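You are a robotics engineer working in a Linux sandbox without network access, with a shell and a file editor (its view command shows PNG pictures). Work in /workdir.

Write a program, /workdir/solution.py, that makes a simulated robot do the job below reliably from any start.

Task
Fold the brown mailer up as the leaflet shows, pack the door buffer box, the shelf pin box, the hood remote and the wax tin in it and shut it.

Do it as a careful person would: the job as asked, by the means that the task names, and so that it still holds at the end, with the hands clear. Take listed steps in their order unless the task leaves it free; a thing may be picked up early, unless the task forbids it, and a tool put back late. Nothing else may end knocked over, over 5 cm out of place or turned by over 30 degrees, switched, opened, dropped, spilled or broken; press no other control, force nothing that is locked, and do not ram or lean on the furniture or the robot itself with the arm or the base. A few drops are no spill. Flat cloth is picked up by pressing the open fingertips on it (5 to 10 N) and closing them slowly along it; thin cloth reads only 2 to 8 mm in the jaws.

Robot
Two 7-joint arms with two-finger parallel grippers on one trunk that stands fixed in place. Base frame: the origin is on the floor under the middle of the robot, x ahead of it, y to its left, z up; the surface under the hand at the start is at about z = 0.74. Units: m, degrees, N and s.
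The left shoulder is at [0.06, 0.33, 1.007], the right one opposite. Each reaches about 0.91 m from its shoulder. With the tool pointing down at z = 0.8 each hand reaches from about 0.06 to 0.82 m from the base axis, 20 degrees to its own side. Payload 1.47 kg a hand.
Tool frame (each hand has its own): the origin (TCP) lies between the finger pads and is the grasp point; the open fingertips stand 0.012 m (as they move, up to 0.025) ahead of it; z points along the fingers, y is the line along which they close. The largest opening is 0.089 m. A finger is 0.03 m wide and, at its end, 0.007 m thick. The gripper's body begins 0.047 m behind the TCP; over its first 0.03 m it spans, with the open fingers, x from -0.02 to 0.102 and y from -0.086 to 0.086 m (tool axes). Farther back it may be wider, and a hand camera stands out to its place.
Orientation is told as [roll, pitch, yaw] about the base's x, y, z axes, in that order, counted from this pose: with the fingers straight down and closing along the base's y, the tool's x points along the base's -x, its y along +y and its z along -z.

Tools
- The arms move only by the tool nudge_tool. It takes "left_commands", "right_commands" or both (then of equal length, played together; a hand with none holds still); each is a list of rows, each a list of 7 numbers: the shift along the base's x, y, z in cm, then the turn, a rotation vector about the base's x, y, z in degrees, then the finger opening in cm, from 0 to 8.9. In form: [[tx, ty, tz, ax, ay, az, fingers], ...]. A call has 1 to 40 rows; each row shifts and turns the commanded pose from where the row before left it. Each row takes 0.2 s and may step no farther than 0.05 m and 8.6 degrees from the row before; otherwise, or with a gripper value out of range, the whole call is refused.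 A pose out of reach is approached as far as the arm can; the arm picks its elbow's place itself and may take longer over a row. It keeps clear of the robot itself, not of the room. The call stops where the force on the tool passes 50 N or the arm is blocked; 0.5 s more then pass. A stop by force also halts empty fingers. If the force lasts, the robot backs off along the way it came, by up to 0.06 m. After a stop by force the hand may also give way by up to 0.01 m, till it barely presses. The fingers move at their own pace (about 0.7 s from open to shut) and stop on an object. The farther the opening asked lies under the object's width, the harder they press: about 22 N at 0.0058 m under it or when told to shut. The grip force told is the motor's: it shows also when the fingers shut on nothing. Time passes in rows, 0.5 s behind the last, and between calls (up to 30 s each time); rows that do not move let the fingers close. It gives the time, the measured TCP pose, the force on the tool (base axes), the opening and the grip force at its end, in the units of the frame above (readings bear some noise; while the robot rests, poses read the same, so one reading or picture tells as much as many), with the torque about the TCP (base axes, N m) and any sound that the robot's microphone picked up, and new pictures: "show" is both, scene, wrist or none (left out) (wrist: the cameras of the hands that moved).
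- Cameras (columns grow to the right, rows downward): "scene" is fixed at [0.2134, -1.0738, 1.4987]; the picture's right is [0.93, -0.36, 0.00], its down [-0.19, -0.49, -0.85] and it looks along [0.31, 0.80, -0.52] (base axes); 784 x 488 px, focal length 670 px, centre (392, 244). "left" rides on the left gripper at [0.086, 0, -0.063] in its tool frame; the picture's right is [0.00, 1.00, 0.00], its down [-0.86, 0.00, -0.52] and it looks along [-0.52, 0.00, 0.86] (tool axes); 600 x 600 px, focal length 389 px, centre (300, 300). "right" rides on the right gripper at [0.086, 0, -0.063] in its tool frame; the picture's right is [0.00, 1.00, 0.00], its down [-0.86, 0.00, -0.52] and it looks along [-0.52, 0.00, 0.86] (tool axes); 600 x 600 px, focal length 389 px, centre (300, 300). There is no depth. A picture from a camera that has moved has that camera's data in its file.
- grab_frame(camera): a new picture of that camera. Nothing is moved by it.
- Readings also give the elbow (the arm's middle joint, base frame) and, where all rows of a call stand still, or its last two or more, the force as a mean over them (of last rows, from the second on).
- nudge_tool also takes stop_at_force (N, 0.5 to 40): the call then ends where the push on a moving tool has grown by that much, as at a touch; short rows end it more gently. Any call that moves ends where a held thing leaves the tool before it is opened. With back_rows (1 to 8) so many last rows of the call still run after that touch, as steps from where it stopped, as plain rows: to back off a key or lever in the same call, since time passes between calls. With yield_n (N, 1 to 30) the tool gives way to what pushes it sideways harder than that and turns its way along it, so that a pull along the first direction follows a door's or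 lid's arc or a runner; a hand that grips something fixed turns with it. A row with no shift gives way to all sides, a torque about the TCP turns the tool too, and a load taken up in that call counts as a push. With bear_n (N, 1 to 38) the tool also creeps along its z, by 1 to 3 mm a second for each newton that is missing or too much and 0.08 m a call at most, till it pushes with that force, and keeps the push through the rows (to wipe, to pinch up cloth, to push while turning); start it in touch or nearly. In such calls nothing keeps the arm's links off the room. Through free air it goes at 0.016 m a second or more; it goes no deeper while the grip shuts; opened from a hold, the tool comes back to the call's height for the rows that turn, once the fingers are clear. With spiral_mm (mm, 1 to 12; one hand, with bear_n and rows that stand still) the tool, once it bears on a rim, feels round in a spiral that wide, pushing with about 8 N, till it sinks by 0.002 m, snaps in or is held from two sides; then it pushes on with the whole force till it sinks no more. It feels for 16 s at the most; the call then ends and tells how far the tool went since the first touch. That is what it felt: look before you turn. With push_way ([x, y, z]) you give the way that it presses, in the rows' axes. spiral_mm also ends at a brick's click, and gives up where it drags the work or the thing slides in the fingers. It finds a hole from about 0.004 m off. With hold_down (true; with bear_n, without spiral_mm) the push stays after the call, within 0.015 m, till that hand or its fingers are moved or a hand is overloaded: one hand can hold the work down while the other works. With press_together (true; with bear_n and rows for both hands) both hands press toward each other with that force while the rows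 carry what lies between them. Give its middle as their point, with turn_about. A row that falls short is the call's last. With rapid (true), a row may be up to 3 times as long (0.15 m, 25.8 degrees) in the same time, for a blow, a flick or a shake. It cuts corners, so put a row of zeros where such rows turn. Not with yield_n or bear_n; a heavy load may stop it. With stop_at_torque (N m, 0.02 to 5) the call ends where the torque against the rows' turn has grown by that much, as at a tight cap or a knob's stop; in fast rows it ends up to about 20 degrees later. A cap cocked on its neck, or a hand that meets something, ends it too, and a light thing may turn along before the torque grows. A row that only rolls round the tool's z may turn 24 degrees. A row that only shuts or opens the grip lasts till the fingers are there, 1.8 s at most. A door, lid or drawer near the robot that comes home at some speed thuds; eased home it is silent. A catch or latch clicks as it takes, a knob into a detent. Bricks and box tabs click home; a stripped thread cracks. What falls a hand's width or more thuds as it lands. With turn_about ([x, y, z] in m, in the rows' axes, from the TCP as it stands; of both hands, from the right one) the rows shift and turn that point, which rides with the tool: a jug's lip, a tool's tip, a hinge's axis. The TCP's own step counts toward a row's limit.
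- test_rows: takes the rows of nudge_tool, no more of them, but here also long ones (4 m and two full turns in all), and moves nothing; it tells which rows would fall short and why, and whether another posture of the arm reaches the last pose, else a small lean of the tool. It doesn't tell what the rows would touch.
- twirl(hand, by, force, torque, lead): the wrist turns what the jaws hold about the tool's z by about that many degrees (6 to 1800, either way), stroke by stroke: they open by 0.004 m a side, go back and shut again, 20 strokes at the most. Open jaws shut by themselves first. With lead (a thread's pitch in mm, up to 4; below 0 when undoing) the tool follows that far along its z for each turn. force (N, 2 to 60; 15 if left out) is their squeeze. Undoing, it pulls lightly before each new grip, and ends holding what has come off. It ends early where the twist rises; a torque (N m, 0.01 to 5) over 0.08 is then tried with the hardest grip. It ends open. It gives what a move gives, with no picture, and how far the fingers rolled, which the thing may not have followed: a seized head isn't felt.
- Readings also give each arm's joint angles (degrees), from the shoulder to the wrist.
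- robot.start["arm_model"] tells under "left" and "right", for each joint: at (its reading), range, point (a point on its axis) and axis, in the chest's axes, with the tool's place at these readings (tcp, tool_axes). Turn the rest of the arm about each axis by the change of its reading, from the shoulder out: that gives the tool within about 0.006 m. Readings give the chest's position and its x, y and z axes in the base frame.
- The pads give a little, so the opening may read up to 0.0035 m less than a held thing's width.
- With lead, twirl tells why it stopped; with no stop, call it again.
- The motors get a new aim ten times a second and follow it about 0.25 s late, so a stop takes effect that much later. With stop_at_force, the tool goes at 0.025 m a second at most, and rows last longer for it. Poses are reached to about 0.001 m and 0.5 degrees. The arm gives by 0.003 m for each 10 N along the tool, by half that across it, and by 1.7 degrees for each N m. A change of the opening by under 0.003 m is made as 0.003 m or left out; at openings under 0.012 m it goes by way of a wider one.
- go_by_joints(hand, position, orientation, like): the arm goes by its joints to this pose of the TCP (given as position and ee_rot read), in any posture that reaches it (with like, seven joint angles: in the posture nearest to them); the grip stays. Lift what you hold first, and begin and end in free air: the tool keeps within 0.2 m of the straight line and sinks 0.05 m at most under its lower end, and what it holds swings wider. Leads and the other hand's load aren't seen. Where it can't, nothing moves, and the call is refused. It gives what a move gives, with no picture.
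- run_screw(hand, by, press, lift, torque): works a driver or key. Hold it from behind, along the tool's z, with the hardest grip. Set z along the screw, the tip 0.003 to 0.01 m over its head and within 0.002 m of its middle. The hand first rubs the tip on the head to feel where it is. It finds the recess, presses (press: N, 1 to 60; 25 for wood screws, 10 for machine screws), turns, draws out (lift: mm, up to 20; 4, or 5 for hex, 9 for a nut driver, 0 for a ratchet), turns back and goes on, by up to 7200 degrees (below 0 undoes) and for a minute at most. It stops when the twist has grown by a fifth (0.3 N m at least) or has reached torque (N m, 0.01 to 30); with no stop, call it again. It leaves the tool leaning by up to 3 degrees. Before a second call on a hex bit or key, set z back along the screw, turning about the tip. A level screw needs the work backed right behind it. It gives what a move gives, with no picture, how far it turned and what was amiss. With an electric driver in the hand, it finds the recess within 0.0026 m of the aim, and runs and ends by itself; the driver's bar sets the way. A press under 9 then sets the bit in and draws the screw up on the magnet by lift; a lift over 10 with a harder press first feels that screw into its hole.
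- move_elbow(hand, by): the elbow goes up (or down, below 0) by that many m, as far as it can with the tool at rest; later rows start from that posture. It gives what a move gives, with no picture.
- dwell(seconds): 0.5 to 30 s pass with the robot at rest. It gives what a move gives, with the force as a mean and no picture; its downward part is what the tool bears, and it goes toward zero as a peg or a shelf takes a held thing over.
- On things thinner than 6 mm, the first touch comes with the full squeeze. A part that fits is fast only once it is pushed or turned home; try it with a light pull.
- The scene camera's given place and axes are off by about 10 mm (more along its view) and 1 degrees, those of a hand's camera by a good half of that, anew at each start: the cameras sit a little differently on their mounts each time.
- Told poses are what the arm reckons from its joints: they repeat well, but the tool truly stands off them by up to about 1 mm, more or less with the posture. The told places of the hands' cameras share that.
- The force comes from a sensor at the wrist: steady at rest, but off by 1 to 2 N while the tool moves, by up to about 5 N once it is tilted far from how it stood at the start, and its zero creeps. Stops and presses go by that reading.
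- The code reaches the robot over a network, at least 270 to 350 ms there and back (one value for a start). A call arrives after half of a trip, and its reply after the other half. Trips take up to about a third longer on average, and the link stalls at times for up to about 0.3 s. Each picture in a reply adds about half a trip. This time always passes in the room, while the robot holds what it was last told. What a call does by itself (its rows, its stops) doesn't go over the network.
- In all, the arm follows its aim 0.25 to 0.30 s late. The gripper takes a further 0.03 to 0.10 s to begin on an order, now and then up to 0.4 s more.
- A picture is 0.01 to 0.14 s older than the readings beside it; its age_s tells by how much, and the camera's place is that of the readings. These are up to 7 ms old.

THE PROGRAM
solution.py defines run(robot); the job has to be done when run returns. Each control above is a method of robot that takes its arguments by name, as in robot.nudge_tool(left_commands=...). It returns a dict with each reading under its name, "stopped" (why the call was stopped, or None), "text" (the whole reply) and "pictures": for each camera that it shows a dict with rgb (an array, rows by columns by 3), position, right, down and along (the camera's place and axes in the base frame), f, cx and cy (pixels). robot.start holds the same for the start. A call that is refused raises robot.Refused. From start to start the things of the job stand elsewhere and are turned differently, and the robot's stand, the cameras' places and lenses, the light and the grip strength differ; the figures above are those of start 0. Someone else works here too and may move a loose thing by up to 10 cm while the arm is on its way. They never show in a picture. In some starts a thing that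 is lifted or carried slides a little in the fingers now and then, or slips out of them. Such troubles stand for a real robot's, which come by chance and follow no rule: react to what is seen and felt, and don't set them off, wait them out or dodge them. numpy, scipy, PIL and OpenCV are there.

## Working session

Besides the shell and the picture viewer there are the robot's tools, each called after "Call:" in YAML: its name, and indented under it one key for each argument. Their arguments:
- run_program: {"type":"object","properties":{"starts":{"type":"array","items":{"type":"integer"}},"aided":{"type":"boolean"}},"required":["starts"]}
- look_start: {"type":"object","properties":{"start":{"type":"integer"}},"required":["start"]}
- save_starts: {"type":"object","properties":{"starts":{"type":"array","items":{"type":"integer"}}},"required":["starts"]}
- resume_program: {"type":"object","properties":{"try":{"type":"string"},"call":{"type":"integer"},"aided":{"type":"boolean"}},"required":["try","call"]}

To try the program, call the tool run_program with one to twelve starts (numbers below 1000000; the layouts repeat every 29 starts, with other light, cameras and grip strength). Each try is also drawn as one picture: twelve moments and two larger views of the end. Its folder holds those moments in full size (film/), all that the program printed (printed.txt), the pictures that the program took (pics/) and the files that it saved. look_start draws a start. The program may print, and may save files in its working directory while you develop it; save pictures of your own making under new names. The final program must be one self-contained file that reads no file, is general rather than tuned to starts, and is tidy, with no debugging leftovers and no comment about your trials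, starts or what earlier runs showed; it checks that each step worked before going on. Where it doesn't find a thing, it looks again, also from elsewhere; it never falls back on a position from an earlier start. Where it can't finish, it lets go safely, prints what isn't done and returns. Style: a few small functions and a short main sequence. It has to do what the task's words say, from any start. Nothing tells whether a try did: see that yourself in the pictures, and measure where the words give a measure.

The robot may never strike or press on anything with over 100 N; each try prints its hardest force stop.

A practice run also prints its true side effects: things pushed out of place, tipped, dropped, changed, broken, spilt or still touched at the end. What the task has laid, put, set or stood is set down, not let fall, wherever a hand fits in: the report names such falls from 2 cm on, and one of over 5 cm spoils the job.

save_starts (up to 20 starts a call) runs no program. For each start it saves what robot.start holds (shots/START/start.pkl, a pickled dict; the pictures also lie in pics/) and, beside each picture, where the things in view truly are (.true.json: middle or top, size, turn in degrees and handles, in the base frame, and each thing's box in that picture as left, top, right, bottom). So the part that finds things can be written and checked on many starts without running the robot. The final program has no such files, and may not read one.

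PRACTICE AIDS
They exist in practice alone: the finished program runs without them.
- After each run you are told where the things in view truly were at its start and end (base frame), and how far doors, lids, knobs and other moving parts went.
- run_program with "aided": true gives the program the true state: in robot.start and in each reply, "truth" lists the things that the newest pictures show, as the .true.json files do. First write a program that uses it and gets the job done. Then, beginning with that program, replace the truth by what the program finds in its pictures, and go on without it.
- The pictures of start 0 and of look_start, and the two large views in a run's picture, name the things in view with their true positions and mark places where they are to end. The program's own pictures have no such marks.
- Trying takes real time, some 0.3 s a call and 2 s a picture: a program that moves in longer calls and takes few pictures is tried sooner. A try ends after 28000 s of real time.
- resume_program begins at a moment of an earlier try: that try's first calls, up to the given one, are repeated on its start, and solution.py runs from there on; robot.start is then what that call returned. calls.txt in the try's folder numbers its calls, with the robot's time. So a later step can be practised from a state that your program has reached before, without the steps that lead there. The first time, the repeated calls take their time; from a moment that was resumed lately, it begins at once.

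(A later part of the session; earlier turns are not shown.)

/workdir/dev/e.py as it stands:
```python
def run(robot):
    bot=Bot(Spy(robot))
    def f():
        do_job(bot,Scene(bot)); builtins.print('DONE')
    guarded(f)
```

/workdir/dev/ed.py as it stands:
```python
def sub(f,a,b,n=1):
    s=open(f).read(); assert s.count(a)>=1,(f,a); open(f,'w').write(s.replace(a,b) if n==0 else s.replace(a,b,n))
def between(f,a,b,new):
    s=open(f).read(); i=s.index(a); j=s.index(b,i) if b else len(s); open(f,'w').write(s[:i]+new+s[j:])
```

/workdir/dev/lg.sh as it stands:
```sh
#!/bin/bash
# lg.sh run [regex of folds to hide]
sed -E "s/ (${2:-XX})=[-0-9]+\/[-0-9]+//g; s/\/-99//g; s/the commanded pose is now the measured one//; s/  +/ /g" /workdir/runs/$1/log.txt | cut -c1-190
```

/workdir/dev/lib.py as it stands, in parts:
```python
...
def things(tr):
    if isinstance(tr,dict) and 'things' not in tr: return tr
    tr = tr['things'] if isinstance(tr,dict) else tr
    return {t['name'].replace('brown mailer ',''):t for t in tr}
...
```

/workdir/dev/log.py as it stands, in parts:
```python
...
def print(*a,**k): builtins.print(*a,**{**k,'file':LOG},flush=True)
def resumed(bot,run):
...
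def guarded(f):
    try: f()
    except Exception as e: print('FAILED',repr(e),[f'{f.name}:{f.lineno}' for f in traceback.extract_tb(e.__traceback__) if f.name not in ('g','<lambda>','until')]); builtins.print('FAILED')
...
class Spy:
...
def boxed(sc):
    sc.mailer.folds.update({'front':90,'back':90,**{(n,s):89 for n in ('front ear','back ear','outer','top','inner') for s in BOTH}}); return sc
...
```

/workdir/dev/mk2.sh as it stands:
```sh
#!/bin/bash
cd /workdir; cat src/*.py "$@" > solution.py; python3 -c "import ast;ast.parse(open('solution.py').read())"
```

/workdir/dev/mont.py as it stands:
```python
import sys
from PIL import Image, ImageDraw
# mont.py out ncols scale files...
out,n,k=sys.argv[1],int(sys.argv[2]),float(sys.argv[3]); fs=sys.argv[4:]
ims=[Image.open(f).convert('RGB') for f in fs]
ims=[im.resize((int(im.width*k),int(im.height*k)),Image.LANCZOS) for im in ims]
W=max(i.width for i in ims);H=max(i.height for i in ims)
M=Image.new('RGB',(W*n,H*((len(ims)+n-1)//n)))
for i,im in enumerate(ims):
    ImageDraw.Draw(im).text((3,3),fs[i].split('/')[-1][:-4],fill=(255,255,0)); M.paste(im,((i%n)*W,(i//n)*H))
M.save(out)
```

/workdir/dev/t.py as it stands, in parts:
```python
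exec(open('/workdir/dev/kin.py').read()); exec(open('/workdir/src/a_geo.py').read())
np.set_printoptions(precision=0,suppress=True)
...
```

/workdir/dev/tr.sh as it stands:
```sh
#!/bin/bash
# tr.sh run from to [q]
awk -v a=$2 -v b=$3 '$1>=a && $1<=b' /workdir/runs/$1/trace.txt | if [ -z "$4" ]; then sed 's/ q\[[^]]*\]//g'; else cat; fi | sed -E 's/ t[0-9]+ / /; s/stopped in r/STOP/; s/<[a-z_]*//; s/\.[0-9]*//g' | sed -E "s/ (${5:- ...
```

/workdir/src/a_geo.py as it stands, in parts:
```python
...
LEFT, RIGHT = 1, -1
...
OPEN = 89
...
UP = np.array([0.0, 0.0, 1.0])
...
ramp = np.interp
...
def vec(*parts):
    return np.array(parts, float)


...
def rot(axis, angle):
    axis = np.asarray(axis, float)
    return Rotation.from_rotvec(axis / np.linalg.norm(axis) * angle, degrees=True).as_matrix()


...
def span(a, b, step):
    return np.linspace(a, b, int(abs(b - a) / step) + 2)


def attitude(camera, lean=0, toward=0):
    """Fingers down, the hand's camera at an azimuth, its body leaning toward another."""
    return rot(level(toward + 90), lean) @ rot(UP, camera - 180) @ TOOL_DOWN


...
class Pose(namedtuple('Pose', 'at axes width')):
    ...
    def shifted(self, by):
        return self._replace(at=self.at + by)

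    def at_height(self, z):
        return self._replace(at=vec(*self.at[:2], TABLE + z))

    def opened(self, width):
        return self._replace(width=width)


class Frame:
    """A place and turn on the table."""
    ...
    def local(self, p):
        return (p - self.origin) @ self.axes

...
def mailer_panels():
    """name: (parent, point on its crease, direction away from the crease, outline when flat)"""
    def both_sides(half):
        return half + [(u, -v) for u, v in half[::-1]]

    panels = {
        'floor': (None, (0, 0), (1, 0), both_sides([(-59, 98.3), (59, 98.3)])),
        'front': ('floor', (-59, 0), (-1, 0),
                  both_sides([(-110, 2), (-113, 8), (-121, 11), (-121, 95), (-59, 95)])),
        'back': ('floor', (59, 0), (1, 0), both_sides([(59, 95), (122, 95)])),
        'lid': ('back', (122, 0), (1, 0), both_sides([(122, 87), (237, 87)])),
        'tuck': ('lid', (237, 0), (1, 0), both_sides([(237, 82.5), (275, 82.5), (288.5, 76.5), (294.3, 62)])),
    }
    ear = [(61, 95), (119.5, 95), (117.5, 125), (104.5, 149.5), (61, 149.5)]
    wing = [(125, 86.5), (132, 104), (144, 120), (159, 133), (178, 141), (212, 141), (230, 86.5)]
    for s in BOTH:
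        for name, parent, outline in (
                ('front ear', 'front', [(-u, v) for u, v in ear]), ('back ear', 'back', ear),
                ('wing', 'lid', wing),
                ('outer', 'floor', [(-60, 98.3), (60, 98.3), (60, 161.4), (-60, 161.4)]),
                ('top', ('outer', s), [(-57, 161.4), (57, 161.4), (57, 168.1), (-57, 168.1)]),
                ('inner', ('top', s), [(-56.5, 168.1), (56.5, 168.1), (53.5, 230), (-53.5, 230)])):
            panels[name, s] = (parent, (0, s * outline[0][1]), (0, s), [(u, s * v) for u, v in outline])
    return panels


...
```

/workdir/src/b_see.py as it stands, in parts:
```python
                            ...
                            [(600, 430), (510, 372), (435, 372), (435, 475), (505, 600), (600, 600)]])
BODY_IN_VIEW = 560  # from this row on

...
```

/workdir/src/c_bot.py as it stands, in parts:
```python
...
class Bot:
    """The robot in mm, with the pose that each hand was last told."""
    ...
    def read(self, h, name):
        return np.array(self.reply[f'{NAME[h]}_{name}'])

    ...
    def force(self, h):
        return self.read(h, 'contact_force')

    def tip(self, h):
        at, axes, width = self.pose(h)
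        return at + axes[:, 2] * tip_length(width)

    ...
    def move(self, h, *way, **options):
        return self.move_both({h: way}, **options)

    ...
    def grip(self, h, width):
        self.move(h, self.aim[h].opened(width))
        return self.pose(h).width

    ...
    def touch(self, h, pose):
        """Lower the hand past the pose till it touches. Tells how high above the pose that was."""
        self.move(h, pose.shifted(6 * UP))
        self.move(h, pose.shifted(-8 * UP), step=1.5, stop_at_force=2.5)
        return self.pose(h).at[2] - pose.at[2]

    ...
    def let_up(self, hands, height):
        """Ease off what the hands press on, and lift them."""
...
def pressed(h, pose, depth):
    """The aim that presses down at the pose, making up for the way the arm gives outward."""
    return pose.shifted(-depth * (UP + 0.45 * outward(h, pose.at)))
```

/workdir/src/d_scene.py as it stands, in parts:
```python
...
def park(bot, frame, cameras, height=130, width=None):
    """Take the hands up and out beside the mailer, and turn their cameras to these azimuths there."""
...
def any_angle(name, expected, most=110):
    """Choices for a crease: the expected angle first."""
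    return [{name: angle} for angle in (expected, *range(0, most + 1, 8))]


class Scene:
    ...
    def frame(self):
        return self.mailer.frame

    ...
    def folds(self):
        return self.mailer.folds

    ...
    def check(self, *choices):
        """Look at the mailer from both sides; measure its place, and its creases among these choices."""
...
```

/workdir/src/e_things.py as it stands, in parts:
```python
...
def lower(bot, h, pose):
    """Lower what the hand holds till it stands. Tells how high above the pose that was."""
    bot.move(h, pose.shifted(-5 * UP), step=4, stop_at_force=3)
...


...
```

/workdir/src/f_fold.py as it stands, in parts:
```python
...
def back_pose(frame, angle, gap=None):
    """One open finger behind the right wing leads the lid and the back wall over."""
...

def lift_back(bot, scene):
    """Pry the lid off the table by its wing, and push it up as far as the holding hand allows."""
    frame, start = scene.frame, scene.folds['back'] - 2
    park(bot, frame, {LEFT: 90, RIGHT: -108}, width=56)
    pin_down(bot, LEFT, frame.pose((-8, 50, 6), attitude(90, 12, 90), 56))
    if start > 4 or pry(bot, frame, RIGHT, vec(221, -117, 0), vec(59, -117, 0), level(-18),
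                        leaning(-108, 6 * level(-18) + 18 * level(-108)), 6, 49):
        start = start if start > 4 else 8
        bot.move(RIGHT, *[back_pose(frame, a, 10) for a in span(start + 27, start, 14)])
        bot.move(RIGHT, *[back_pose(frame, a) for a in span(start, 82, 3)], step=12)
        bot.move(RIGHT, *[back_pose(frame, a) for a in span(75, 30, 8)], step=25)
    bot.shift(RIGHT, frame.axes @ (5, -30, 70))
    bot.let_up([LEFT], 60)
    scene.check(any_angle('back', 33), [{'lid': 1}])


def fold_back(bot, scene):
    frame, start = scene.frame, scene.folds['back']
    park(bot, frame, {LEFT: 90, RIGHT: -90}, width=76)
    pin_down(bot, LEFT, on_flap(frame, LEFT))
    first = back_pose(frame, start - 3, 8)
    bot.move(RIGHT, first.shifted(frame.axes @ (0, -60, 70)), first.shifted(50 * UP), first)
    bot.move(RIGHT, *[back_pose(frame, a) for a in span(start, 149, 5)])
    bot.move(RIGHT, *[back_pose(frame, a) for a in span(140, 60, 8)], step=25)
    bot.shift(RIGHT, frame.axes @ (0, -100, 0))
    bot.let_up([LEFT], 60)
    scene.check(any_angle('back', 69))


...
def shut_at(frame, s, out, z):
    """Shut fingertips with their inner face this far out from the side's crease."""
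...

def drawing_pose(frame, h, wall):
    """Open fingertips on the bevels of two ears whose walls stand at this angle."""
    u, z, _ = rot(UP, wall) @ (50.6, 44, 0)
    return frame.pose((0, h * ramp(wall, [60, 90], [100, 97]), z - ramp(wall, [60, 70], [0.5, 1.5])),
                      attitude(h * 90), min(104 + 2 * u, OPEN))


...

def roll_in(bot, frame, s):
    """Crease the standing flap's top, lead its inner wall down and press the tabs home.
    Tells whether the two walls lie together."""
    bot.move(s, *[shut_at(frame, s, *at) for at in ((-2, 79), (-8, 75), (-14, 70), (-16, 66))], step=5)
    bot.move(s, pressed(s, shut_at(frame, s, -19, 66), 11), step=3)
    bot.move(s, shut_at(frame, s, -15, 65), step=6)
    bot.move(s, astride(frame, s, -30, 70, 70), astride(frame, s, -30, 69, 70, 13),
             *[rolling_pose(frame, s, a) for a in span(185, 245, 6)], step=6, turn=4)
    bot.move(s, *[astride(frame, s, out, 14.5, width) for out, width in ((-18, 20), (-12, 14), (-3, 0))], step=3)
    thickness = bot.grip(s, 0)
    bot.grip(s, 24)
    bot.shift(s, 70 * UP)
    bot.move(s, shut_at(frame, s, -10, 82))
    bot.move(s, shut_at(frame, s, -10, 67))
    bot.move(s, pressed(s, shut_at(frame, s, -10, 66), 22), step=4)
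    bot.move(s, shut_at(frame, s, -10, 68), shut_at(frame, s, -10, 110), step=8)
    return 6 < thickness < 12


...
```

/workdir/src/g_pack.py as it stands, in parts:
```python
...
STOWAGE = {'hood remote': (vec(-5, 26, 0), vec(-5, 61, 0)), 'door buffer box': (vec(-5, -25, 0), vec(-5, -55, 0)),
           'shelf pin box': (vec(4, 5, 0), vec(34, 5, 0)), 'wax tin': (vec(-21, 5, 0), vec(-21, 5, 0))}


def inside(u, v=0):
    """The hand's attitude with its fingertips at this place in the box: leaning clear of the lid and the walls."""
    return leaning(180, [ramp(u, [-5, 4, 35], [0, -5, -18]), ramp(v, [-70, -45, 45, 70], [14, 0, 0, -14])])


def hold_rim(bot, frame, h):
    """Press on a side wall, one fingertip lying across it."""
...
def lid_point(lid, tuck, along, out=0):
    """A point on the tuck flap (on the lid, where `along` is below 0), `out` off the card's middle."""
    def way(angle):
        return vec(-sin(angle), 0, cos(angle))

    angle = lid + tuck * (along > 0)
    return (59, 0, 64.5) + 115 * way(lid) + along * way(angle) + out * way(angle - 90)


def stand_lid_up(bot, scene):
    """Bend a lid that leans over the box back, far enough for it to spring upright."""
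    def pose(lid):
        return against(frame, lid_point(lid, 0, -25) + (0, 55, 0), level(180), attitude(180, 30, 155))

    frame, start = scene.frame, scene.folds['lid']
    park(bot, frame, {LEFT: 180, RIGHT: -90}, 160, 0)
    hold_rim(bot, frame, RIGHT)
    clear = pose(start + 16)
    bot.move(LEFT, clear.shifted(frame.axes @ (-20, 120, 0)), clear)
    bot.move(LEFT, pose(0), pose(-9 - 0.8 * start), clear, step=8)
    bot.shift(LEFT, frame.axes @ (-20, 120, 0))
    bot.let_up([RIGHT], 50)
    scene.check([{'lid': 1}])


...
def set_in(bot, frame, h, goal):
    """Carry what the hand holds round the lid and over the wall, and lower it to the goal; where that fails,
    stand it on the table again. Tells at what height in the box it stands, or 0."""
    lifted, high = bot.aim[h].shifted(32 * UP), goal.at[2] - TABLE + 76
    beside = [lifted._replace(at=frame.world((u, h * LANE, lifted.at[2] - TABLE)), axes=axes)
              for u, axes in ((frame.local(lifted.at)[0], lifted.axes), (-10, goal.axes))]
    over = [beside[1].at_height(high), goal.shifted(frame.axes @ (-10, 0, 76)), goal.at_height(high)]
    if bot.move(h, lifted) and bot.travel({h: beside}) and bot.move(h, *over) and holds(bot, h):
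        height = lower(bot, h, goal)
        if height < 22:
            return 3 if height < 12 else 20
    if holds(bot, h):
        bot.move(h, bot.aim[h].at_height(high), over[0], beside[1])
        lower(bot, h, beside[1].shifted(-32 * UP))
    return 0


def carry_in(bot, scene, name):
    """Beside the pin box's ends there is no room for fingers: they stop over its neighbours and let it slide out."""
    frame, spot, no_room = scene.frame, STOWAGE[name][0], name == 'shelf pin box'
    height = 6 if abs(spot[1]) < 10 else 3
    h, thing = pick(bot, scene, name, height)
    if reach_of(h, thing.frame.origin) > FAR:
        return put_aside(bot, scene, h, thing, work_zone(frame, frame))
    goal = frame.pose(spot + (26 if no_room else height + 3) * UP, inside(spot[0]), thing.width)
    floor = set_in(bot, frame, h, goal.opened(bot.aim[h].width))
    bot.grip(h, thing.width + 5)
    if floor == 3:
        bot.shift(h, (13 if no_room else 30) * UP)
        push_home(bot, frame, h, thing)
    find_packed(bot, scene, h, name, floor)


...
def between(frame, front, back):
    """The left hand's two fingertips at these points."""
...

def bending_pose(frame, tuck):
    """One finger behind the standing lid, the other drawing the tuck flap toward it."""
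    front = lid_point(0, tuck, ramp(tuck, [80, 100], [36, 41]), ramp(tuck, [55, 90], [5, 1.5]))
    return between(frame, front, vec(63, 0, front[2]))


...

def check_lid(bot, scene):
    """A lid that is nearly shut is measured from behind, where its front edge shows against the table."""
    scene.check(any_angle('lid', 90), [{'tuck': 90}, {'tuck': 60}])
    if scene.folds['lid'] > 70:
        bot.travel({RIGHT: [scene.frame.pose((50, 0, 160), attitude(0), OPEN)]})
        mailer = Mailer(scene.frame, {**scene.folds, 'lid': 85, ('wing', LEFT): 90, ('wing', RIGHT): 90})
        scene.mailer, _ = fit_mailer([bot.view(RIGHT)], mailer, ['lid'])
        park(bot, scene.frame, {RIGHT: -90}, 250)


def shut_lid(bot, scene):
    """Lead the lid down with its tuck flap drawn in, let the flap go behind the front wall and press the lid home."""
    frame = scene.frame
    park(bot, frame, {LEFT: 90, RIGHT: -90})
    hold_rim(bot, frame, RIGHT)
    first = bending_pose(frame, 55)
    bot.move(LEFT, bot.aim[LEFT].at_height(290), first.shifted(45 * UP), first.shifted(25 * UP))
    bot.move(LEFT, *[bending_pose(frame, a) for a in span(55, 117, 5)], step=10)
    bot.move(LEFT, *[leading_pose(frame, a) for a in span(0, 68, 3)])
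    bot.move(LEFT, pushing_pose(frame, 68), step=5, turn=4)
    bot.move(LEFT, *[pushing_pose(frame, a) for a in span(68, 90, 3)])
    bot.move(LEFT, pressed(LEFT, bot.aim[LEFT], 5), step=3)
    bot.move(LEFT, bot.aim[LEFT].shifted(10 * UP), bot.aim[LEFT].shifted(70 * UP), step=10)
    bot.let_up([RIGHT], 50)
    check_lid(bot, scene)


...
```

```bash
cd /workdir; python3 - <<'E'
exec(open('/workdir/dev/ed.py').read())
# tipped blank
sub('src/a_geo.py',"'floor': (None, (0, 0), (1, 0),","'floor': (None, (59, 0), (-1, 0),")
f='src/f_fold.py'
sub(f,"""        bot.move(RIGHT, *[back_pose(frame, a) for a in span(start, 82, 3)], step=12)
""","""        bot.move(RIGHT, back_pose(frame, start, -2), step=6)
        bot.move(RIGHT, *[back_pose(frame, a) for a in span(start + 2, 82, 2)])
""")
sub(f,"""    scene.check(any_angle('back', 33), [{'lid': 1}])
""","""    lying = [{**each, 'floor': 0} for each in any_angle('back', 33)]
    tipped_onto_lid = [{'back': angle, 'floor': angle} for angle in (10, 16, 22)]
    scene.check(lying + tipped_onto_lid, [{'lid': 1}])
""")
sub(f,"scene.check(any_angle('back', 69))","scene.check(any_angle('back', 69), [{'floor': 0}])")
# lid
f='src/g_pack.py'
between(f,"def bending_pose","def check_lid",'''def bending_pose(frame, lid, tuck, back_off=0):
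    """One finger behind the lid, the other drawing the tuck flap toward it."""
    front = lid_point(0, tuck, ramp(tuck, [80, 100], [36, 41]), ramp(tuck, [55, 90], [5, 1.5])) + back_off * UP
    return between(frame, *[HINGE + rot((0, 1, 0), -lid) @ (each - HINGE) for each in (front, vec(63, 0, front[2]))])


def leading_pose(frame, lid):
    tuck, on_tuck, on_lid = (ramp(lid, [0, 30, 60, 68, 74], each) for each in (
        [117, 117, 116, 114, 113], [41, 37, 35, 32, 28], [18, 35, 44, 46, 46]))
    return between(frame, lid_point(lid, tuck, on_tuck, 1.5), lid_point(lid, 0, -on_lid, 1.5))


def pushing_pose(frame, lid):
    back = lid_point(lid, 0, -46, 1.5)
    return between(frame, back - (68, 0, 0), back)


''')
between(f,"    frame = scene.frame\n    park(bot, frame, {LEFT: 90, RIGHT: -90})","    bot.move(LEFT, pressed(LEFT, bot.aim[LEFT], 5), step=3)",'''    frame, start = scene.frame, scene.folds['lid']
    park(bot, frame, {LEFT: 90, RIGHT: -90})
    hold_rim(bot, frame, RIGHT)
    bot.move(LEFT, bot.aim[LEFT].at_height(290), *[bending_pose(frame, start, 55, gap) for gap in (45, 25)])
    bot.move(LEFT, *[bending_pose(frame, start, a) for a in span(55, 117, 5)], step=10)
    bot.move(LEFT, *[leading_pose(frame, a) for a in span(start, 74, 3)], step=8, turn=4)
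    bot.move(LEFT, pushing_pose(frame, 74), step=5, turn=4)
    bot.move(LEFT, *[pushing_pose(frame, a) for a in span(74, 90, 3)])
''')
sub(f,"return (59, 0, 64.5) + 115 * way(lid)","return HINGE + 115 * way(lid)")
sub(f,"""def inside(u, v=0):""","""HINGE = vec(59, 0, 64.5)  # of the lid


def inside(u, v=0):""")
sub(f,"""(vec(-21, 5, 0), vec(-21, 5, 0))}


HINGE""","""(vec(-21, 5, 0), vec(-21, 5, 0))}
HINGE""")
# floor classification
sub(f,"stand it on the table again. Tells at what height in the box it stands, or 0.\"\"\"","stand it on the table again. Tells whether it stands in the box.\"\"\"")
sub(f,"""        height = lower(bot, h, goal)
        if height < 22:
            return 3 if height < 12 else 20
""","""        if lower(bot, h, goal) < 22:
            return True
""")
sub(f,"""beside[1].shifted(-32 * UP))
    return 0""","""beside[1].shifted(-32 * UP))
    return False""")
sub(f,"""    floor = set_in(bot, frame, h, goal.opened(bot.aim[h].width))
""","""    taken = any(each.floor and np.linalg.norm(frame.local(each.frame.origin) - spot) < 35 for each in scene.things.values())
    floor = set_in(bot, frame, h, goal.opened(bot.aim[h].width)) * (20 if taken else 3)
""")
E
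cat > dev/x.py <<'E'
def run(robot):
    bot=Bot(Spy(robot))
    def f():
        scene=resumed(bot,'068_start432'); frame=Frame(489.3,51.1,0.9); scene.mailer.frame=frame; h=LEFT
        first = drawing_pose(frame, h, 54)
        bot.move(h, bot.aim[h].shifted(25 * UP), first.shifted(20 * UP))
        bot.touch(h, first)
        A=span(57, 88, 3)
        for i in range(0,len(A),2):
            bot.move(h, *[drawing_pose(frame, h, a) for a in A[i:i+2]]); bot.robot.grab_frame(camera='left')
    guarded(f)
E
dev/mk2.sh dev/log.py dev/x.py
```

```text
(no output)
```

Call:
resume_program:
  try: "068_start432"
  call: 189
  aided: true

```text
start 432: the program ran to its end; ended at 495 s after 18 calls; force stops 0; side effects: wb box left front ear is still touched; wb box left back ear is still touched; wb box right inner is still touched; picture: runs/070_start432/film.png
truly, at the start (base frame, m): brown mailer middle [0.53, 0.057, 0.741], turned -77.0 degrees; door buffer box middle [0.623, -0.245, 0.748], turned -118.0 degrees; brown mailer inside top [0.533, 0.058, 0.743], turned -77.0 degrees; shelf pin box middle [0.587, 0.337, 0.749], turned -146.0 degrees; hood remote middle [0.802, -0.159, 0.748], turned -133.0 degrees; wax tin middle [0.763, 0.301, 0.749], turned -136.0 degrees; brown mailer right front ear middle [0.47, -0.082, 0.741], turned to -0.0 degrees (shut 90.0, open 0.0); brown mailer right wall top middle [0.567, -0.104, 0.741], turned to 0.0 degrees (shut 90.0, open 0.0); brown mailer left inner wall middle [0.484, 0.25, 0.741], turned to 0.0 degrees (shut 90.0, open 0.0); brown mailer right inner wall middle [0.575, -0.137, 0.741], turned to 0.0 degrees (shut 90.0, open 0.0); brown mailer right outer wall middle [0.559, -0.07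, 0.741], turned to -0.0 degrees (shut 90.0, open 0.0); brown mailer left wall top middle [0.492, 0.217, 0.741], turned to 0.0 degrees (shut 90.0, open 0.0); brown mailer left outer wall middle [0.5, 0.183, 0.741], turned to -0.0 degrees (shut 90.0, open 0.0); brown mailer left front ear middle [0.415, 0.154, 0.741], turned to -0.0 degrees (shut 90.0, open 0.0); brown mailer front wall middle [0.442, 0.036, 0.741], turned to 0.0 degrees (shut 90.0, open 0.0); brown mailer left back ear middle [0.589, 0.195, 0.741], turned to 0.0 degrees (shut 90.0, open 0.0)
truly, at the end (base frame, m): brown mailer middle [0.49, 0.054, 0.741], turned -89.0 degrees; door buffer box middle [0.623, -0.245, 0.748], turned -118.0 degrees; brown mailer inside top [0.494, 0.054, 0.743], turned -89.0 degrees; shelf pin box middle [0.587, 0.337, 0.749], turned -146.0 degrees; hood remote middle [0.709, -0.3, 0.748], turned -133.0 degrees; wax tin middle [0.707, 0.3, 0.749], turned -136.0 degrees; brown mailer right inner wall middle [0.492, -0.115, 0.811], turned to 19.8 degrees (shut 90.0, open 0.0); brown mailer left front ear middle [0.454, 0.152, 0.773], turned to 82.5 degrees (shut 90.0, open 0.0); brown mailer left back ear middle [0.524, 0.154, 0.774], turned to 80.9 degrees (shut 90.0, open 0.0); brown mailer right wall top middle [0.491, -0.097, 0.782], turned to 3.7 degrees (shut 90.0, open 0.0); brown mailer left lid wing middle [0.556, 0.165, 0.862], turned to 0.0 degrees (shut 90.0, open 0.0); brown mailer left outer wall middle [0.488, 0.184, 0.742], turned to 0.3 degrees (shut 90.0, open 0.0); brown mailer left wall top middle [0.488, 0.219, 0.742], turned to -0.1 degrees (shut 90.0, open 0.0); brown mailer right outer wall middle [0.491, -0.069, 0.761], turned to 37.2 degrees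 (shut 90.0, open 0.0); brown mailer right lid wing middle [0.558, -0.055, 0.862], turned to 1.4 degrees (shut 90.0, open 0.0); brown mailer front wall middle [0.429, 0.053, 0.773], turned to 86.7 degrees (shut 90.0, open 0.0)
truly, parts that move: brown mailer right front ear turns from 90 (shut) to 0 (open) degrees: -0 at the start, -1.3 to 136.8 on the way, 79 at the end; brown mailer right wall top turns from 90 (shut) to 0 (open) degrees: 0 at the start, -0.1 to 15 on the way, 3.7 at the end; brown mailer left inner wall turns from 90 (shut) to 0 (open) degrees: 0 at the start, 0 to 0.1 on the way, 0.1 at the end; brown mailer right inner wall turns from 90 (shut) to 0 (open) degrees: 0 at the start, 0 to 44.9 on the way, 19.8 at the end; brown mailer right outer wall turns from 90 (shut) to 0 (open) degrees: -0 at the start, -0 to 88.8 on the way, 37.2 at the end; brown mailer left wall top turns from 90 (shut) to 0 (open) degrees: 0 at the start, -0.1 to 0 on the way, -0.1 at the end; brown mailer left outer wall turns from 90 (shut) to 0 (open) degrees: -0 at the start, -0 to 0.5 on the way, 0.3 at the end; brown mailer left front ear turns from 90 (shut) to 0 (open) degrees: -0 at the start, -1.3 to 138.9 on the way, 82.5 at the end
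```

```bash
cd /workdir; dev/tr.sh 070_start432 1 30 '' 'iR|toR|oR|feR|beR' | cut -c1-110; python3 dev/mont.py /tmp/o.png 3 0.66 $(ls runs/070_start432/pics/*_left.png | tail -6)
```

```text
4 _run_code |L [0 99 86] F[0 -0 0] w89 T[0 2] -0 feL=80 beL=79 f=60 b=55
5 touch |L [0 99 72] F[1 -0 0] w89 T[0 2] -0 feL=80 beL=79 f=60 b=55
6 touch STOP |L [1 99 68] F[0 -0 1] w89 T[0 2] -0 feL=80 beL=79 f=61 b=55
7 _run_code |L [0 99 67] F[0 -0 3] w79 T[0 2] -0 feL=80 beL=78 f=62 b=61
9 _run_code |L [1 99 65] F[1 0 4] w65 T[0 2] -0 feL=80 beL=78 f=69 b=67
11 _run_code |L [0 99 62] F[0 0 5] w52 T[0 2] -0 feL=80 beL=79 f=74 b=72
13 _run_code |L [0 98 59] F[0 0 5] w40 T[0 2] -0 feL=81 beL=80 f=80 b=78
15 _run_code |L [0 97 57] F[0 0 5] w30 T[0 2] -0 feL=82 beL=80 f=83 b=80
17 _run_code |L [1 97 53] F[0 0 6] w18 T[0 2] -0 feL=82 beL=81 f=87 b=85
```

View /tmp/o.png

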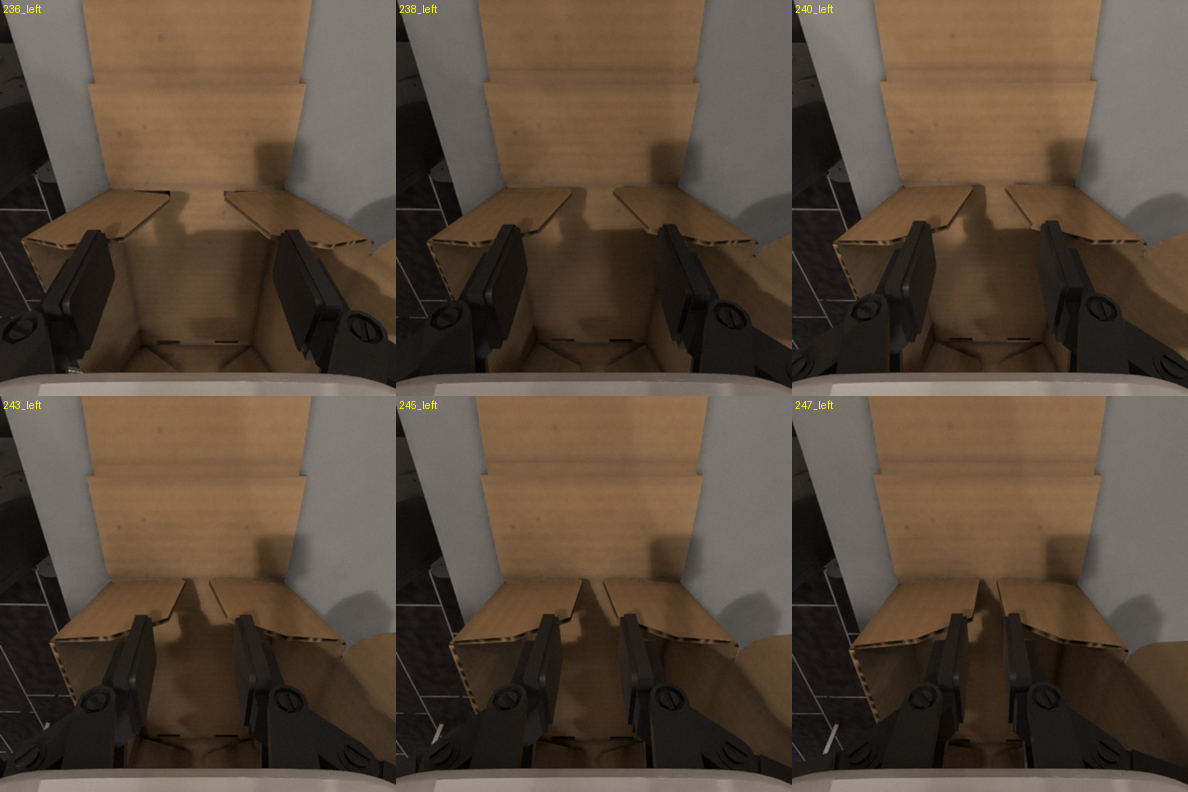

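```bash
cd /workdir; python3 - <<'E'
exec(open('/workdir/dev/ed.py').read())
sub('src/b_see.py',"BODY_IN_VIEW = 560","BODY_IN_VIEW = 552")
f='src/f_fold.py'
between(f,"def drawing_pose","def roll_in",'''def drawing_pose(frame, h, depth, wall):
    """Open fingertips on the bevels of two ears, this far from their walls, which stand at this angle."""
    u, z, _ = rot(UP, wall) @ (73.9 - 0.53 * depth, depth, 0)
    return frame.pose((0, h * ramp(wall, [60, 90], [100, 97]), z - ramp(wall, [60, 70], [0.5, 1.5])),
                      attitude(h * 90), min(104 + 2 * u, OPEN))


def draw_ears_together(bot, frame, h):
    """Bear lightly on two ears and close the fingers till their walls stand upright; then take a deeper
    hold and do it again. The grip is quicker than the arm, so it is told late. Tells whether the ears are held."""
    for attempt, (depth, start, end) in enumerate([(44, 54, 84)] + 3 * [(37, 62, 88)]):
        pose = partial(drawing_pose, frame, h, depth)
        bot.move(h, bot.aim[h].shifted(25 * UP), pose(start).shifted(20 * UP))
        bot.touch(h, pose(start))
        bot.move(h, *[pose(a).opened(pose(a - 2).width) for a in span(start + 2, end, 2)], pose(end))
        if attempt and bot.force(h)[2] > 2:
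            return True
    return False


''')
sub(f,"""    bot.move(s, shut_at(frame, s, -15, 65), step=6)
""","""    if frame.local(bot.tip(s))[2] > 68.2:
        bot.let_up([s], 50)
        return False
    bot.move(s, shut_at(frame, s, -15, 65), step=6)
""")
sub(f,"    bot.grip(s, 24)\n","    bot.grip(s, 44)\n")
E
cat > dev/x.py <<'E'
def run(robot):
    bot=Bot(Spy(robot))
    def f():
        scene=resumed(bot,'068_start432'); frame=Frame(489.3,51.1,0.9); scene.mailer.frame=frame; h=LEFT
        print(draw_ears_together(bot,frame,h)); roll_in(bot,frame,RIGHT)
    guarded(f)
E
dev/mk2.sh dev/log.py dev/x.py
```

```text
(no output)
```

Call:
resume_program:
  try: "068_start432"
  call: 189
  aided: true

```text
start 432: the program ran to its end; ended at 533 s after 23 calls; force stops 0; side effects: wb box left front ear is still touched; wb box left back ear is still touched; wb box left dust is still touched; picture: runs/071_start432/film.png
truly, at the start (base frame, m): brown mailer middle [0.53, 0.057, 0.741], turned -77.0 degrees; door buffer box middle [0.623, -0.245, 0.748], turned -118.0 degrees; brown mailer inside top [0.533, 0.058, 0.743], turned -77.0 degrees; shelf pin box middle [0.587, 0.337, 0.749], turned -146.0 degrees; hood remote middle [0.802, -0.159, 0.748], turned -133.0 degrees; wax tin middle [0.763, 0.301, 0.749], turned -136.0 degrees; brown mailer right front ear middle [0.47, -0.082, 0.741], turned to -0.0 degrees (shut 90.0, open 0.0); brown mailer right wall top middle [0.567, -0.104, 0.741], turned to 0.0 degrees (shut 90.0, open 0.0); brown mailer left inner wall middle [0.484, 0.25, 0.741], turned to 0.0 degrees (shut 90.0, open 0.0); brown mailer right inner wall middle [0.575, -0.137, 0.741], turned to 0.0 degrees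 (shut 90.0, open 0.0); brown mailer right outer wall middle [0.559, -0.07, 0.741], turned to -0.0 degrees (shut 90.0, open 0.0); brown mailer left wall top middle [0.492, 0.217, 0.741], turned to 0.0 degrees (shut 90.0, open 0.0); brown mailer left outer wall middle [0.5, 0.183, 0.741], turned to -0.0 degrees (shut 90.0, open 0.0); brown mailer left front ear middle [0.415, 0.154, 0.741], turned to -0.0 degrees (shut 90.0, open 0.0); brown mailer front wall middle [0.442, 0.036, 0.741], turned to 0.0 degrees (shut 90.0, open 0.0); brown mailer left back ear middle [0.589, 0.195, 0.741], turned to 0.0 degrees (shut 90.0, open 0.0)
truly, at the end (base frame, m): brown mailer middle [0.49, 0.05, 0.741], turned -89.0 degrees; door buffer box middle [0.623, -0.245, 0.748], turned -118.0 degrees; brown mailer inside top [0.494, 0.05, 0.743], turned -89.0 degrees; shelf pin box middle [0.587, 0.337, 0.749], turned -146.0 degrees; hood remote middle [0.709, -0.3, 0.748], turned -133.0 degrees; wax tin middle [0.707, 0.3, 0.749], turned -136.0 degrees; brown mailer left front ear middle [0.455, 0.15, 0.771], turned to 76.2 degrees (shut 90.0, open 0.0); brown mailer left back ear middle [0.523, 0.152, 0.773], turned to 75.6 degrees (shut 90.0, open 0.0); brown mailer right wall top middle [0.492, -0.046, 0.804], turned to 94.6 degrees (shut 90.0, open 0.0); brown mailer right lid wing middle [0.56, -0.059, 0.862], turned to 1.3 degrees (shut 90.0, open 0.0); brown mailer left lid wing middle [0.555, 0.161, 0.862], turned to 0.0 degrees (shut 90.0, open 0.0); brown mailer left outer wall middle [0.487, 0.18, 0.742], turned to 0.1 degrees (shut 90.0, open 0.0); brown mailer right outer wall middle [0.492, -0.049, 0.773], turned to 89.6 degrees (shut 90.0, open 0.0); brown mailer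 right inner wall middle [0.492, -0.042, 0.773], turned to 84.7 degrees (shut 90.0, open 0.0); brown mailer left wall top middle [0.486, 0.214, 0.742], turned to -0.1 degrees (shut 90.0, open 0.0); brown mailer right front ear middle [0.46, -0.046, 0.771], turned to 89.5 degrees (shut 90.0, open 0.0)
truly, parts that move: brown mailer right front ear turns from 90 (shut) to 0 (open) degrees: -0 at the start, -0 to 90.1 on the way, 89.5 at the end; brown mailer right wall top turns from 90 (shut) to 0 (open) degrees: 0 at the start, 0 to 98.1 on the way, 94.6 at the end; brown mailer left inner wall turns from 90 (shut) to 0 (open) degrees: 0 at the start, 0 to 0.1 on the way, 0.1 at the end; brown mailer right inner wall turns from 90 (shut) to 0 (open) degrees: 0 at the start, 0 to 109.6 on the way, 84.7 at the end; brown mailer right outer wall turns from 90 (shut) to 0 (open) degrees: -0 at the start, -0 to 90.4 on the way, 89.6 at the end; brown mailer left wall top turns from 90 (shut) to 0 (open) degrees: 0 at the start, -0.1 to 0 on the way, -0.1 at the end; brown mailer left outer wall turns from 90 (shut) to 0 (open) degrees: -0 at the start, -0 to 0.3 on the way, 0.1 at the end; brown mailer left front ear turns from 90 (shut) to 0 (open) degrees: -0 at the start, -0 to 85 on the way, 76.2 at the end
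```

```bash
cd /workdir; dev/tr.sh 071_start432 1 40 '' 'feR|beR' | cut -c1-150 | grep -v touch; cat runs/071_start432/log.txt | tail -3
cat > dev/x.py <<'E'
def run(robot):
    bot=Bot(Spy(robot))
    def f():
        scene=boxed(resumed(bot,'068_start344')); scene.folds.update({'lid':46,'tuck':57,('wing',LEFT):88,('wing',RIGHT):88}); scene.check()
        shut_lid(bot,scene)
    guarded(f)
E
dev/mk2.sh dev/log.py dev/x.py
```

```text
4 draw_ears_together |L [1 99 86] F[1 -0 0] w89 T[0 2] -0 iR=20 toR=4 feL=80 beL=79 oR=42 f=60 b=55
7 draw_ears_together |L [0 97 55] F[0 0 5] w26 T[0 2] -0 iR=20 feL=84 beL=82 toR=4 oR=38 f=86 b=83
8 draw_ears_together |L [-0 99 84] F[0 -0 0] w89 T[0 2] -0 iR=20 feL=81 beL=79 toR=4 oR=38 f=70 b=66
11 draw_ears_together |L [0 97 56] F[1 -0 6] w32 T[0 2] -0 iR=20 feL=84 beL=82 toR=4 oR=37 f=89 b=86
12 roll_in |l [0 97 56] F[1 0 4] w32 |R [-7 -90 71] F[-2 -4 9] w0 T[0 3] 0 toR=34 iR=34 feL=85 beL=82 oR=90 f=89 b=86
13 roll_in |l [0 97 56] F[1 0 5] w32 |R [-7 -86 65] F[2 -0 13] w0 T[0 3] 0 toR=86 iR=21 oR=90 feL=85 beL=82 f=89 b=86
14 roll_in |l [0 97 56] F[1 0 5] w32 |R [-7 -90 67] F[-0 -0 4] w0 T[0 3] 0 toR=73 iR=20 feL=85 beL=82 oR=88 f=89 b=86
15 roll_in |l [0 97 56] F[1 0 5] w32 |R [-9 -84 15] F[0 1 1] w34 T[0 3] 0 iR=59 oR=89 toR=98 feL=85 beL=82 f=89 b=86
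16 roll_in |l [0 97 56] F[1 -0 4] w32 |R [-8 -96 15] F[-2 -1 4] w9 T[0 -1] 0 iR=110 oR=90 toR=70 feL=76 beL=76 f=91 b=86
17 grip |l [0 97 56] F[1 -0 4] w32 |R [-8 -97 15] F[-1 -1 4] w9 T[0 -1] 0 iR=109 oR=90 toR=71 feL=76 beL=76 f=91 b=86
18 grip |l [0 97 56] F[1 -0 4] w32 |R [-8 -97 17] F[-0 -0 -0] w44 T[0 -1] 0 iR=103 oR=90 toR=76 feL=76 beL=76 f=91 b=86
19 roll_in |l [0 97 56] F[1 -0 4] w32 |R [-8 -96 85] F[-0 -0 -0] w44 T[0 -1] 0 toR=77 feL=76 beL=76 iR=103 oR=90 f=91 b=86
20 roll_in |l [0 97 56] F[1 -0 4] w32 |R [-8 -96 81] F[-0 -0 -0] w0 T[0 -1] 0 toR=77 feL=76 beL=76 iR=102 oR=90 f=91 b=86
21 roll_in |l [0 97 56] F[1 -0 4] w32 |R [-9 -95 67] F[-0 -0 0] w0 T[0 -1] 0 toR=79 iR=100 feL=76 beL=76 oR=90 f=91 b=86
22 roll_in |l [-0 97 55] F[1 -0 4] w32 |R [-8 -95 64] F[0 0 31] w0 T[0 -1] 0 toR=95 oR=90 iR=86 feL=76 beL=76 f=91 b=87
23 roll_in |l [-0 97 55] F[0 0 4] w35 |R [-8 -95 110] F[-0 -0 -0] w0 T[0 -1] 0 feL=76 beL=76 toR=95 oR=90 iR=85 f=91 b=87
True
  >22 heard: click, click
  roll_in True
```

Call:
resume_program:
  try: "068_start344"
  call: 479
  aided: true

```text
start 344: the program ran to its end; ended at 1269 s after 28 calls; force stops 0; side effects: none; picture: runs/072_start344/film.png
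truly, at the start (base frame, m): brown mailer middle [0.648, 0.059, 0.741], turned 92.0 degrees; door buffer box middle [0.532, -0.243, 0.748], turned -153.0 degrees; brown mailer inside top [0.644, 0.059, 0.743], turned 92.0 degrees; shelf pin box middle [0.495, 0.293, 0.749], turned 57.0 degrees; hood remote middle [0.736, -0.273, 0.748], turned -177.0 degrees; wax tin middle [0.809, 0.214, 0.749], turned 173.0 degrees; brown mailer left lid wing middle [0.471, -0.056, 0.741], turned to 0.0 degrees (shut 90.0, open 0.0); brown mailer left back ear middle [0.562, -0.064, 0.741], turned to 0.0 degrees (shut 90.0, open 0.0); brown mailer right lid wing middle [0.465, 0.165, 0.741], turned to 0.0 degrees (shut 90.0, open 0.0); brown mailer lid middle [0.468, 0.054, 0.741], turned to -0.0 degrees (shut 90.0, open 0.0); brown mailer tuck flap middle [0.383, 0.052, 0.741], turned to -0.0 degrees (shut 90.0, open 0.0); brown mailer right back ear middle [0.555, 0.178, 0.741], turned to 0.0 degrees (shut 90.0, open 0.0); brown mailer left inner wall middle [0.653, -0.14, 0.741], turned to 0.0 degrees (shut 90.0, open 0.0); brown mailer left wall top middle [0.652, -0.105, 0.741], turned to 0.0 degrees (shut 90.0, open 0.0); brown mailer left outer wall middle [0.651, -0.071, 0.741], turned to -0.0 degrees (shut 90.0, open 0.0); brown mailer back wall middle [0.557, 0.057, 0.741], turned to -0.0 degrees (shut 90.0, open 0.0)
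truly, at the end (base frame, m): brown mailer right wall top middle [0.489, -0.045, 0.804], turned to 93.9 degrees (shut 90.0, open 0.0); brown mailer right outer wall middle [0.489, -0.048, 0.773], turned to 89.6 degrees (shut 90.0, open 0.0); brown mailer right lid wing middle [0.491, -0.037, 0.779], turned to 89.0 degrees (shut 90.0, open 0.0); brown mailer right inner wall middle [0.489, -0.041, 0.773], turned to 85.4 degrees (shut 90.0, open 0.0); brown mailer lid middle [0.492, 0.05, 0.803], turned to 91.5 degrees (shut 90.0, open 0.0); brown mailer left wall top middle [0.493, 0.146, 0.805], turned to 85.7 degrees (shut 90.0, open 0.0); brown mailer tuck flap middle [0.435, 0.051, 0.773], turned to 88.1 degrees (shut 90.0, open 0.0); brown mailer front wall middle [0.432, 0.052, 0.773], turned to 90.0 degrees (shut 90.0, open 0.0); brown mailer back wall middle [0.55, 0.049, 0.773], turned to 90.4 degrees (shut 90.0, open 0.0); brown mailer left outer wall middle [0.493, 0.149, 0.773], turned to 89.6 degrees (shut 90.0, open 0.0); brown mailer left lid wing middle [0.494, 0.137, 0.779], turned to 90.1 degrees (shut 90.0, open 0.0); brown mailer left inner wall middle [0.493, 0.142, 0.774], turned to 93.7 degrees (shut 90.0, open 0.0)
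truly, parts that move: brown mailer left lid wing turns from 90 (shut) to 0 (open) degrees: 0 at the start, -0.1 to 167.2 on the way, 90.1 at the end; brown mailer left back ear turns from 90 (shut) to 0 (open) degrees: 0 at the start, -2.5 to 134.5 on the way, 89.5 at the end; brown mailer right lid wing turns from 90 (shut) to 0 (open) degrees: 0 at the start, -1.2 to 167 on the way, 89 at the end; brown mailer lid turns from 90 (shut) to 0 (open) degrees: -0 at the start, -2.6 to 91.5 on the way, 91.5 at the end; brown mailer tuck flap turns from 90 (shut) to 0 (open) degrees: -0 at the start, -0.5 to 113.4 on the way, 88.1 at the end; brown mailer right back ear turns from 90 (shut) to 0 (open) degrees: 0 at the start, -1.1 to 133.1 on the way, 89.5 at the end; brown mailer left inner wall turns from 90 (shut) to 0 (open) degrees: 0 at the start, 0 to 108.6 on the way, 93.7 at the end; brown mailer left wall top turns from 90 (shut) to 0 (open) degrees: 0 at the start, -0.9 to 98.2 on the way, 85.7 at the end
```

```bash
cd /workdir
H='feR|beR|oR|toR|iR|feL|beL|oL|toL|iL'; dev/tr.sh 072_start344 12 22 '' "f|b|$H" | sed 's/|r[^T]*//'; dev/lg.sh 072_start344 "f|b|$H" | tail -4; dev/mk2.sh dev/log.py dev/e.py
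```

```text
12 bear |R [-28 -103 63] F[-0 0 28] w38 T[-0 0] -0 wiR=89 l=46 t=58 wiL=90
13 shut_lid |L [-67 45 171] F[0 -0 0] w30 T[-0 -0] -0 wiR=89 t=58 l=46 wiL=90
14 shut_lid |L [-24 45 121] F[-3 -1 2] w42 T[-0 -0] -0 wiR=89 t=113 wiL=90 l=53
15 shut_lid |L [-28 45 79] F[-2 0 3] w46 T[-0 -0] -0 wiR=89 t=107 l=73 wiL=90
16 shut_lid |L [-40 46 86] F[0 -0 1] w68 T[-0 -0] -0 wiR=89 t=101 l=73 wiL=90
17 shut_lid |L [-44 46 67] F[-0 -1 2] w68 T[-0 -0] -0 wiR=89 t=91 l=88 wiL=90
18 shut_lid |L [-45 46 63] F[0 -2 3] w68 T[-0 -0] -0 wiR=89 l=92 t=88 wiL=90
19 shut_lid |L [-45 47 132] F[0 -1 0] w68 T[-0 -0] -0 wiR=89 l=92 t=88 wiL=90
20 let_up STOP |R [-28 -103 64] F[0 -0 2] w36 T[-0 -0] -0 wiR=89 l=92 t=88 wiL=90
21 let_up |R [-28 -104 113] F[0 -0 0] w36 T[-0 -0] -0 wiR=89 l=92 wiL=90 t=88
22 travel |L [7 256 329] F[0 -0 0] w88 |R [17 -255 328] F[0 -0 0] w89 T[-0 -0] -0 wiR=89 wiL=90 l=92 t=88
#6 F(491.5,50.4,-1.1) 1.00 err[0.5 0.4 0.1] l=46/46 t=57/58 wiL=85/90 wiR=85/88
== 6 shut_lid t=1214
#25 F(491.8,50.7,-1.1) 0.99 err[0.8 0.7 0.1] l=84/92 t=84/88 wiL=85/90 wiR=85/89
#28 F(492.4,50.4,-1.1) 0.00 err[1.4 0.4 0. ] l=88/92 t=84/88 wiL=90/90 wiR=90/89
```

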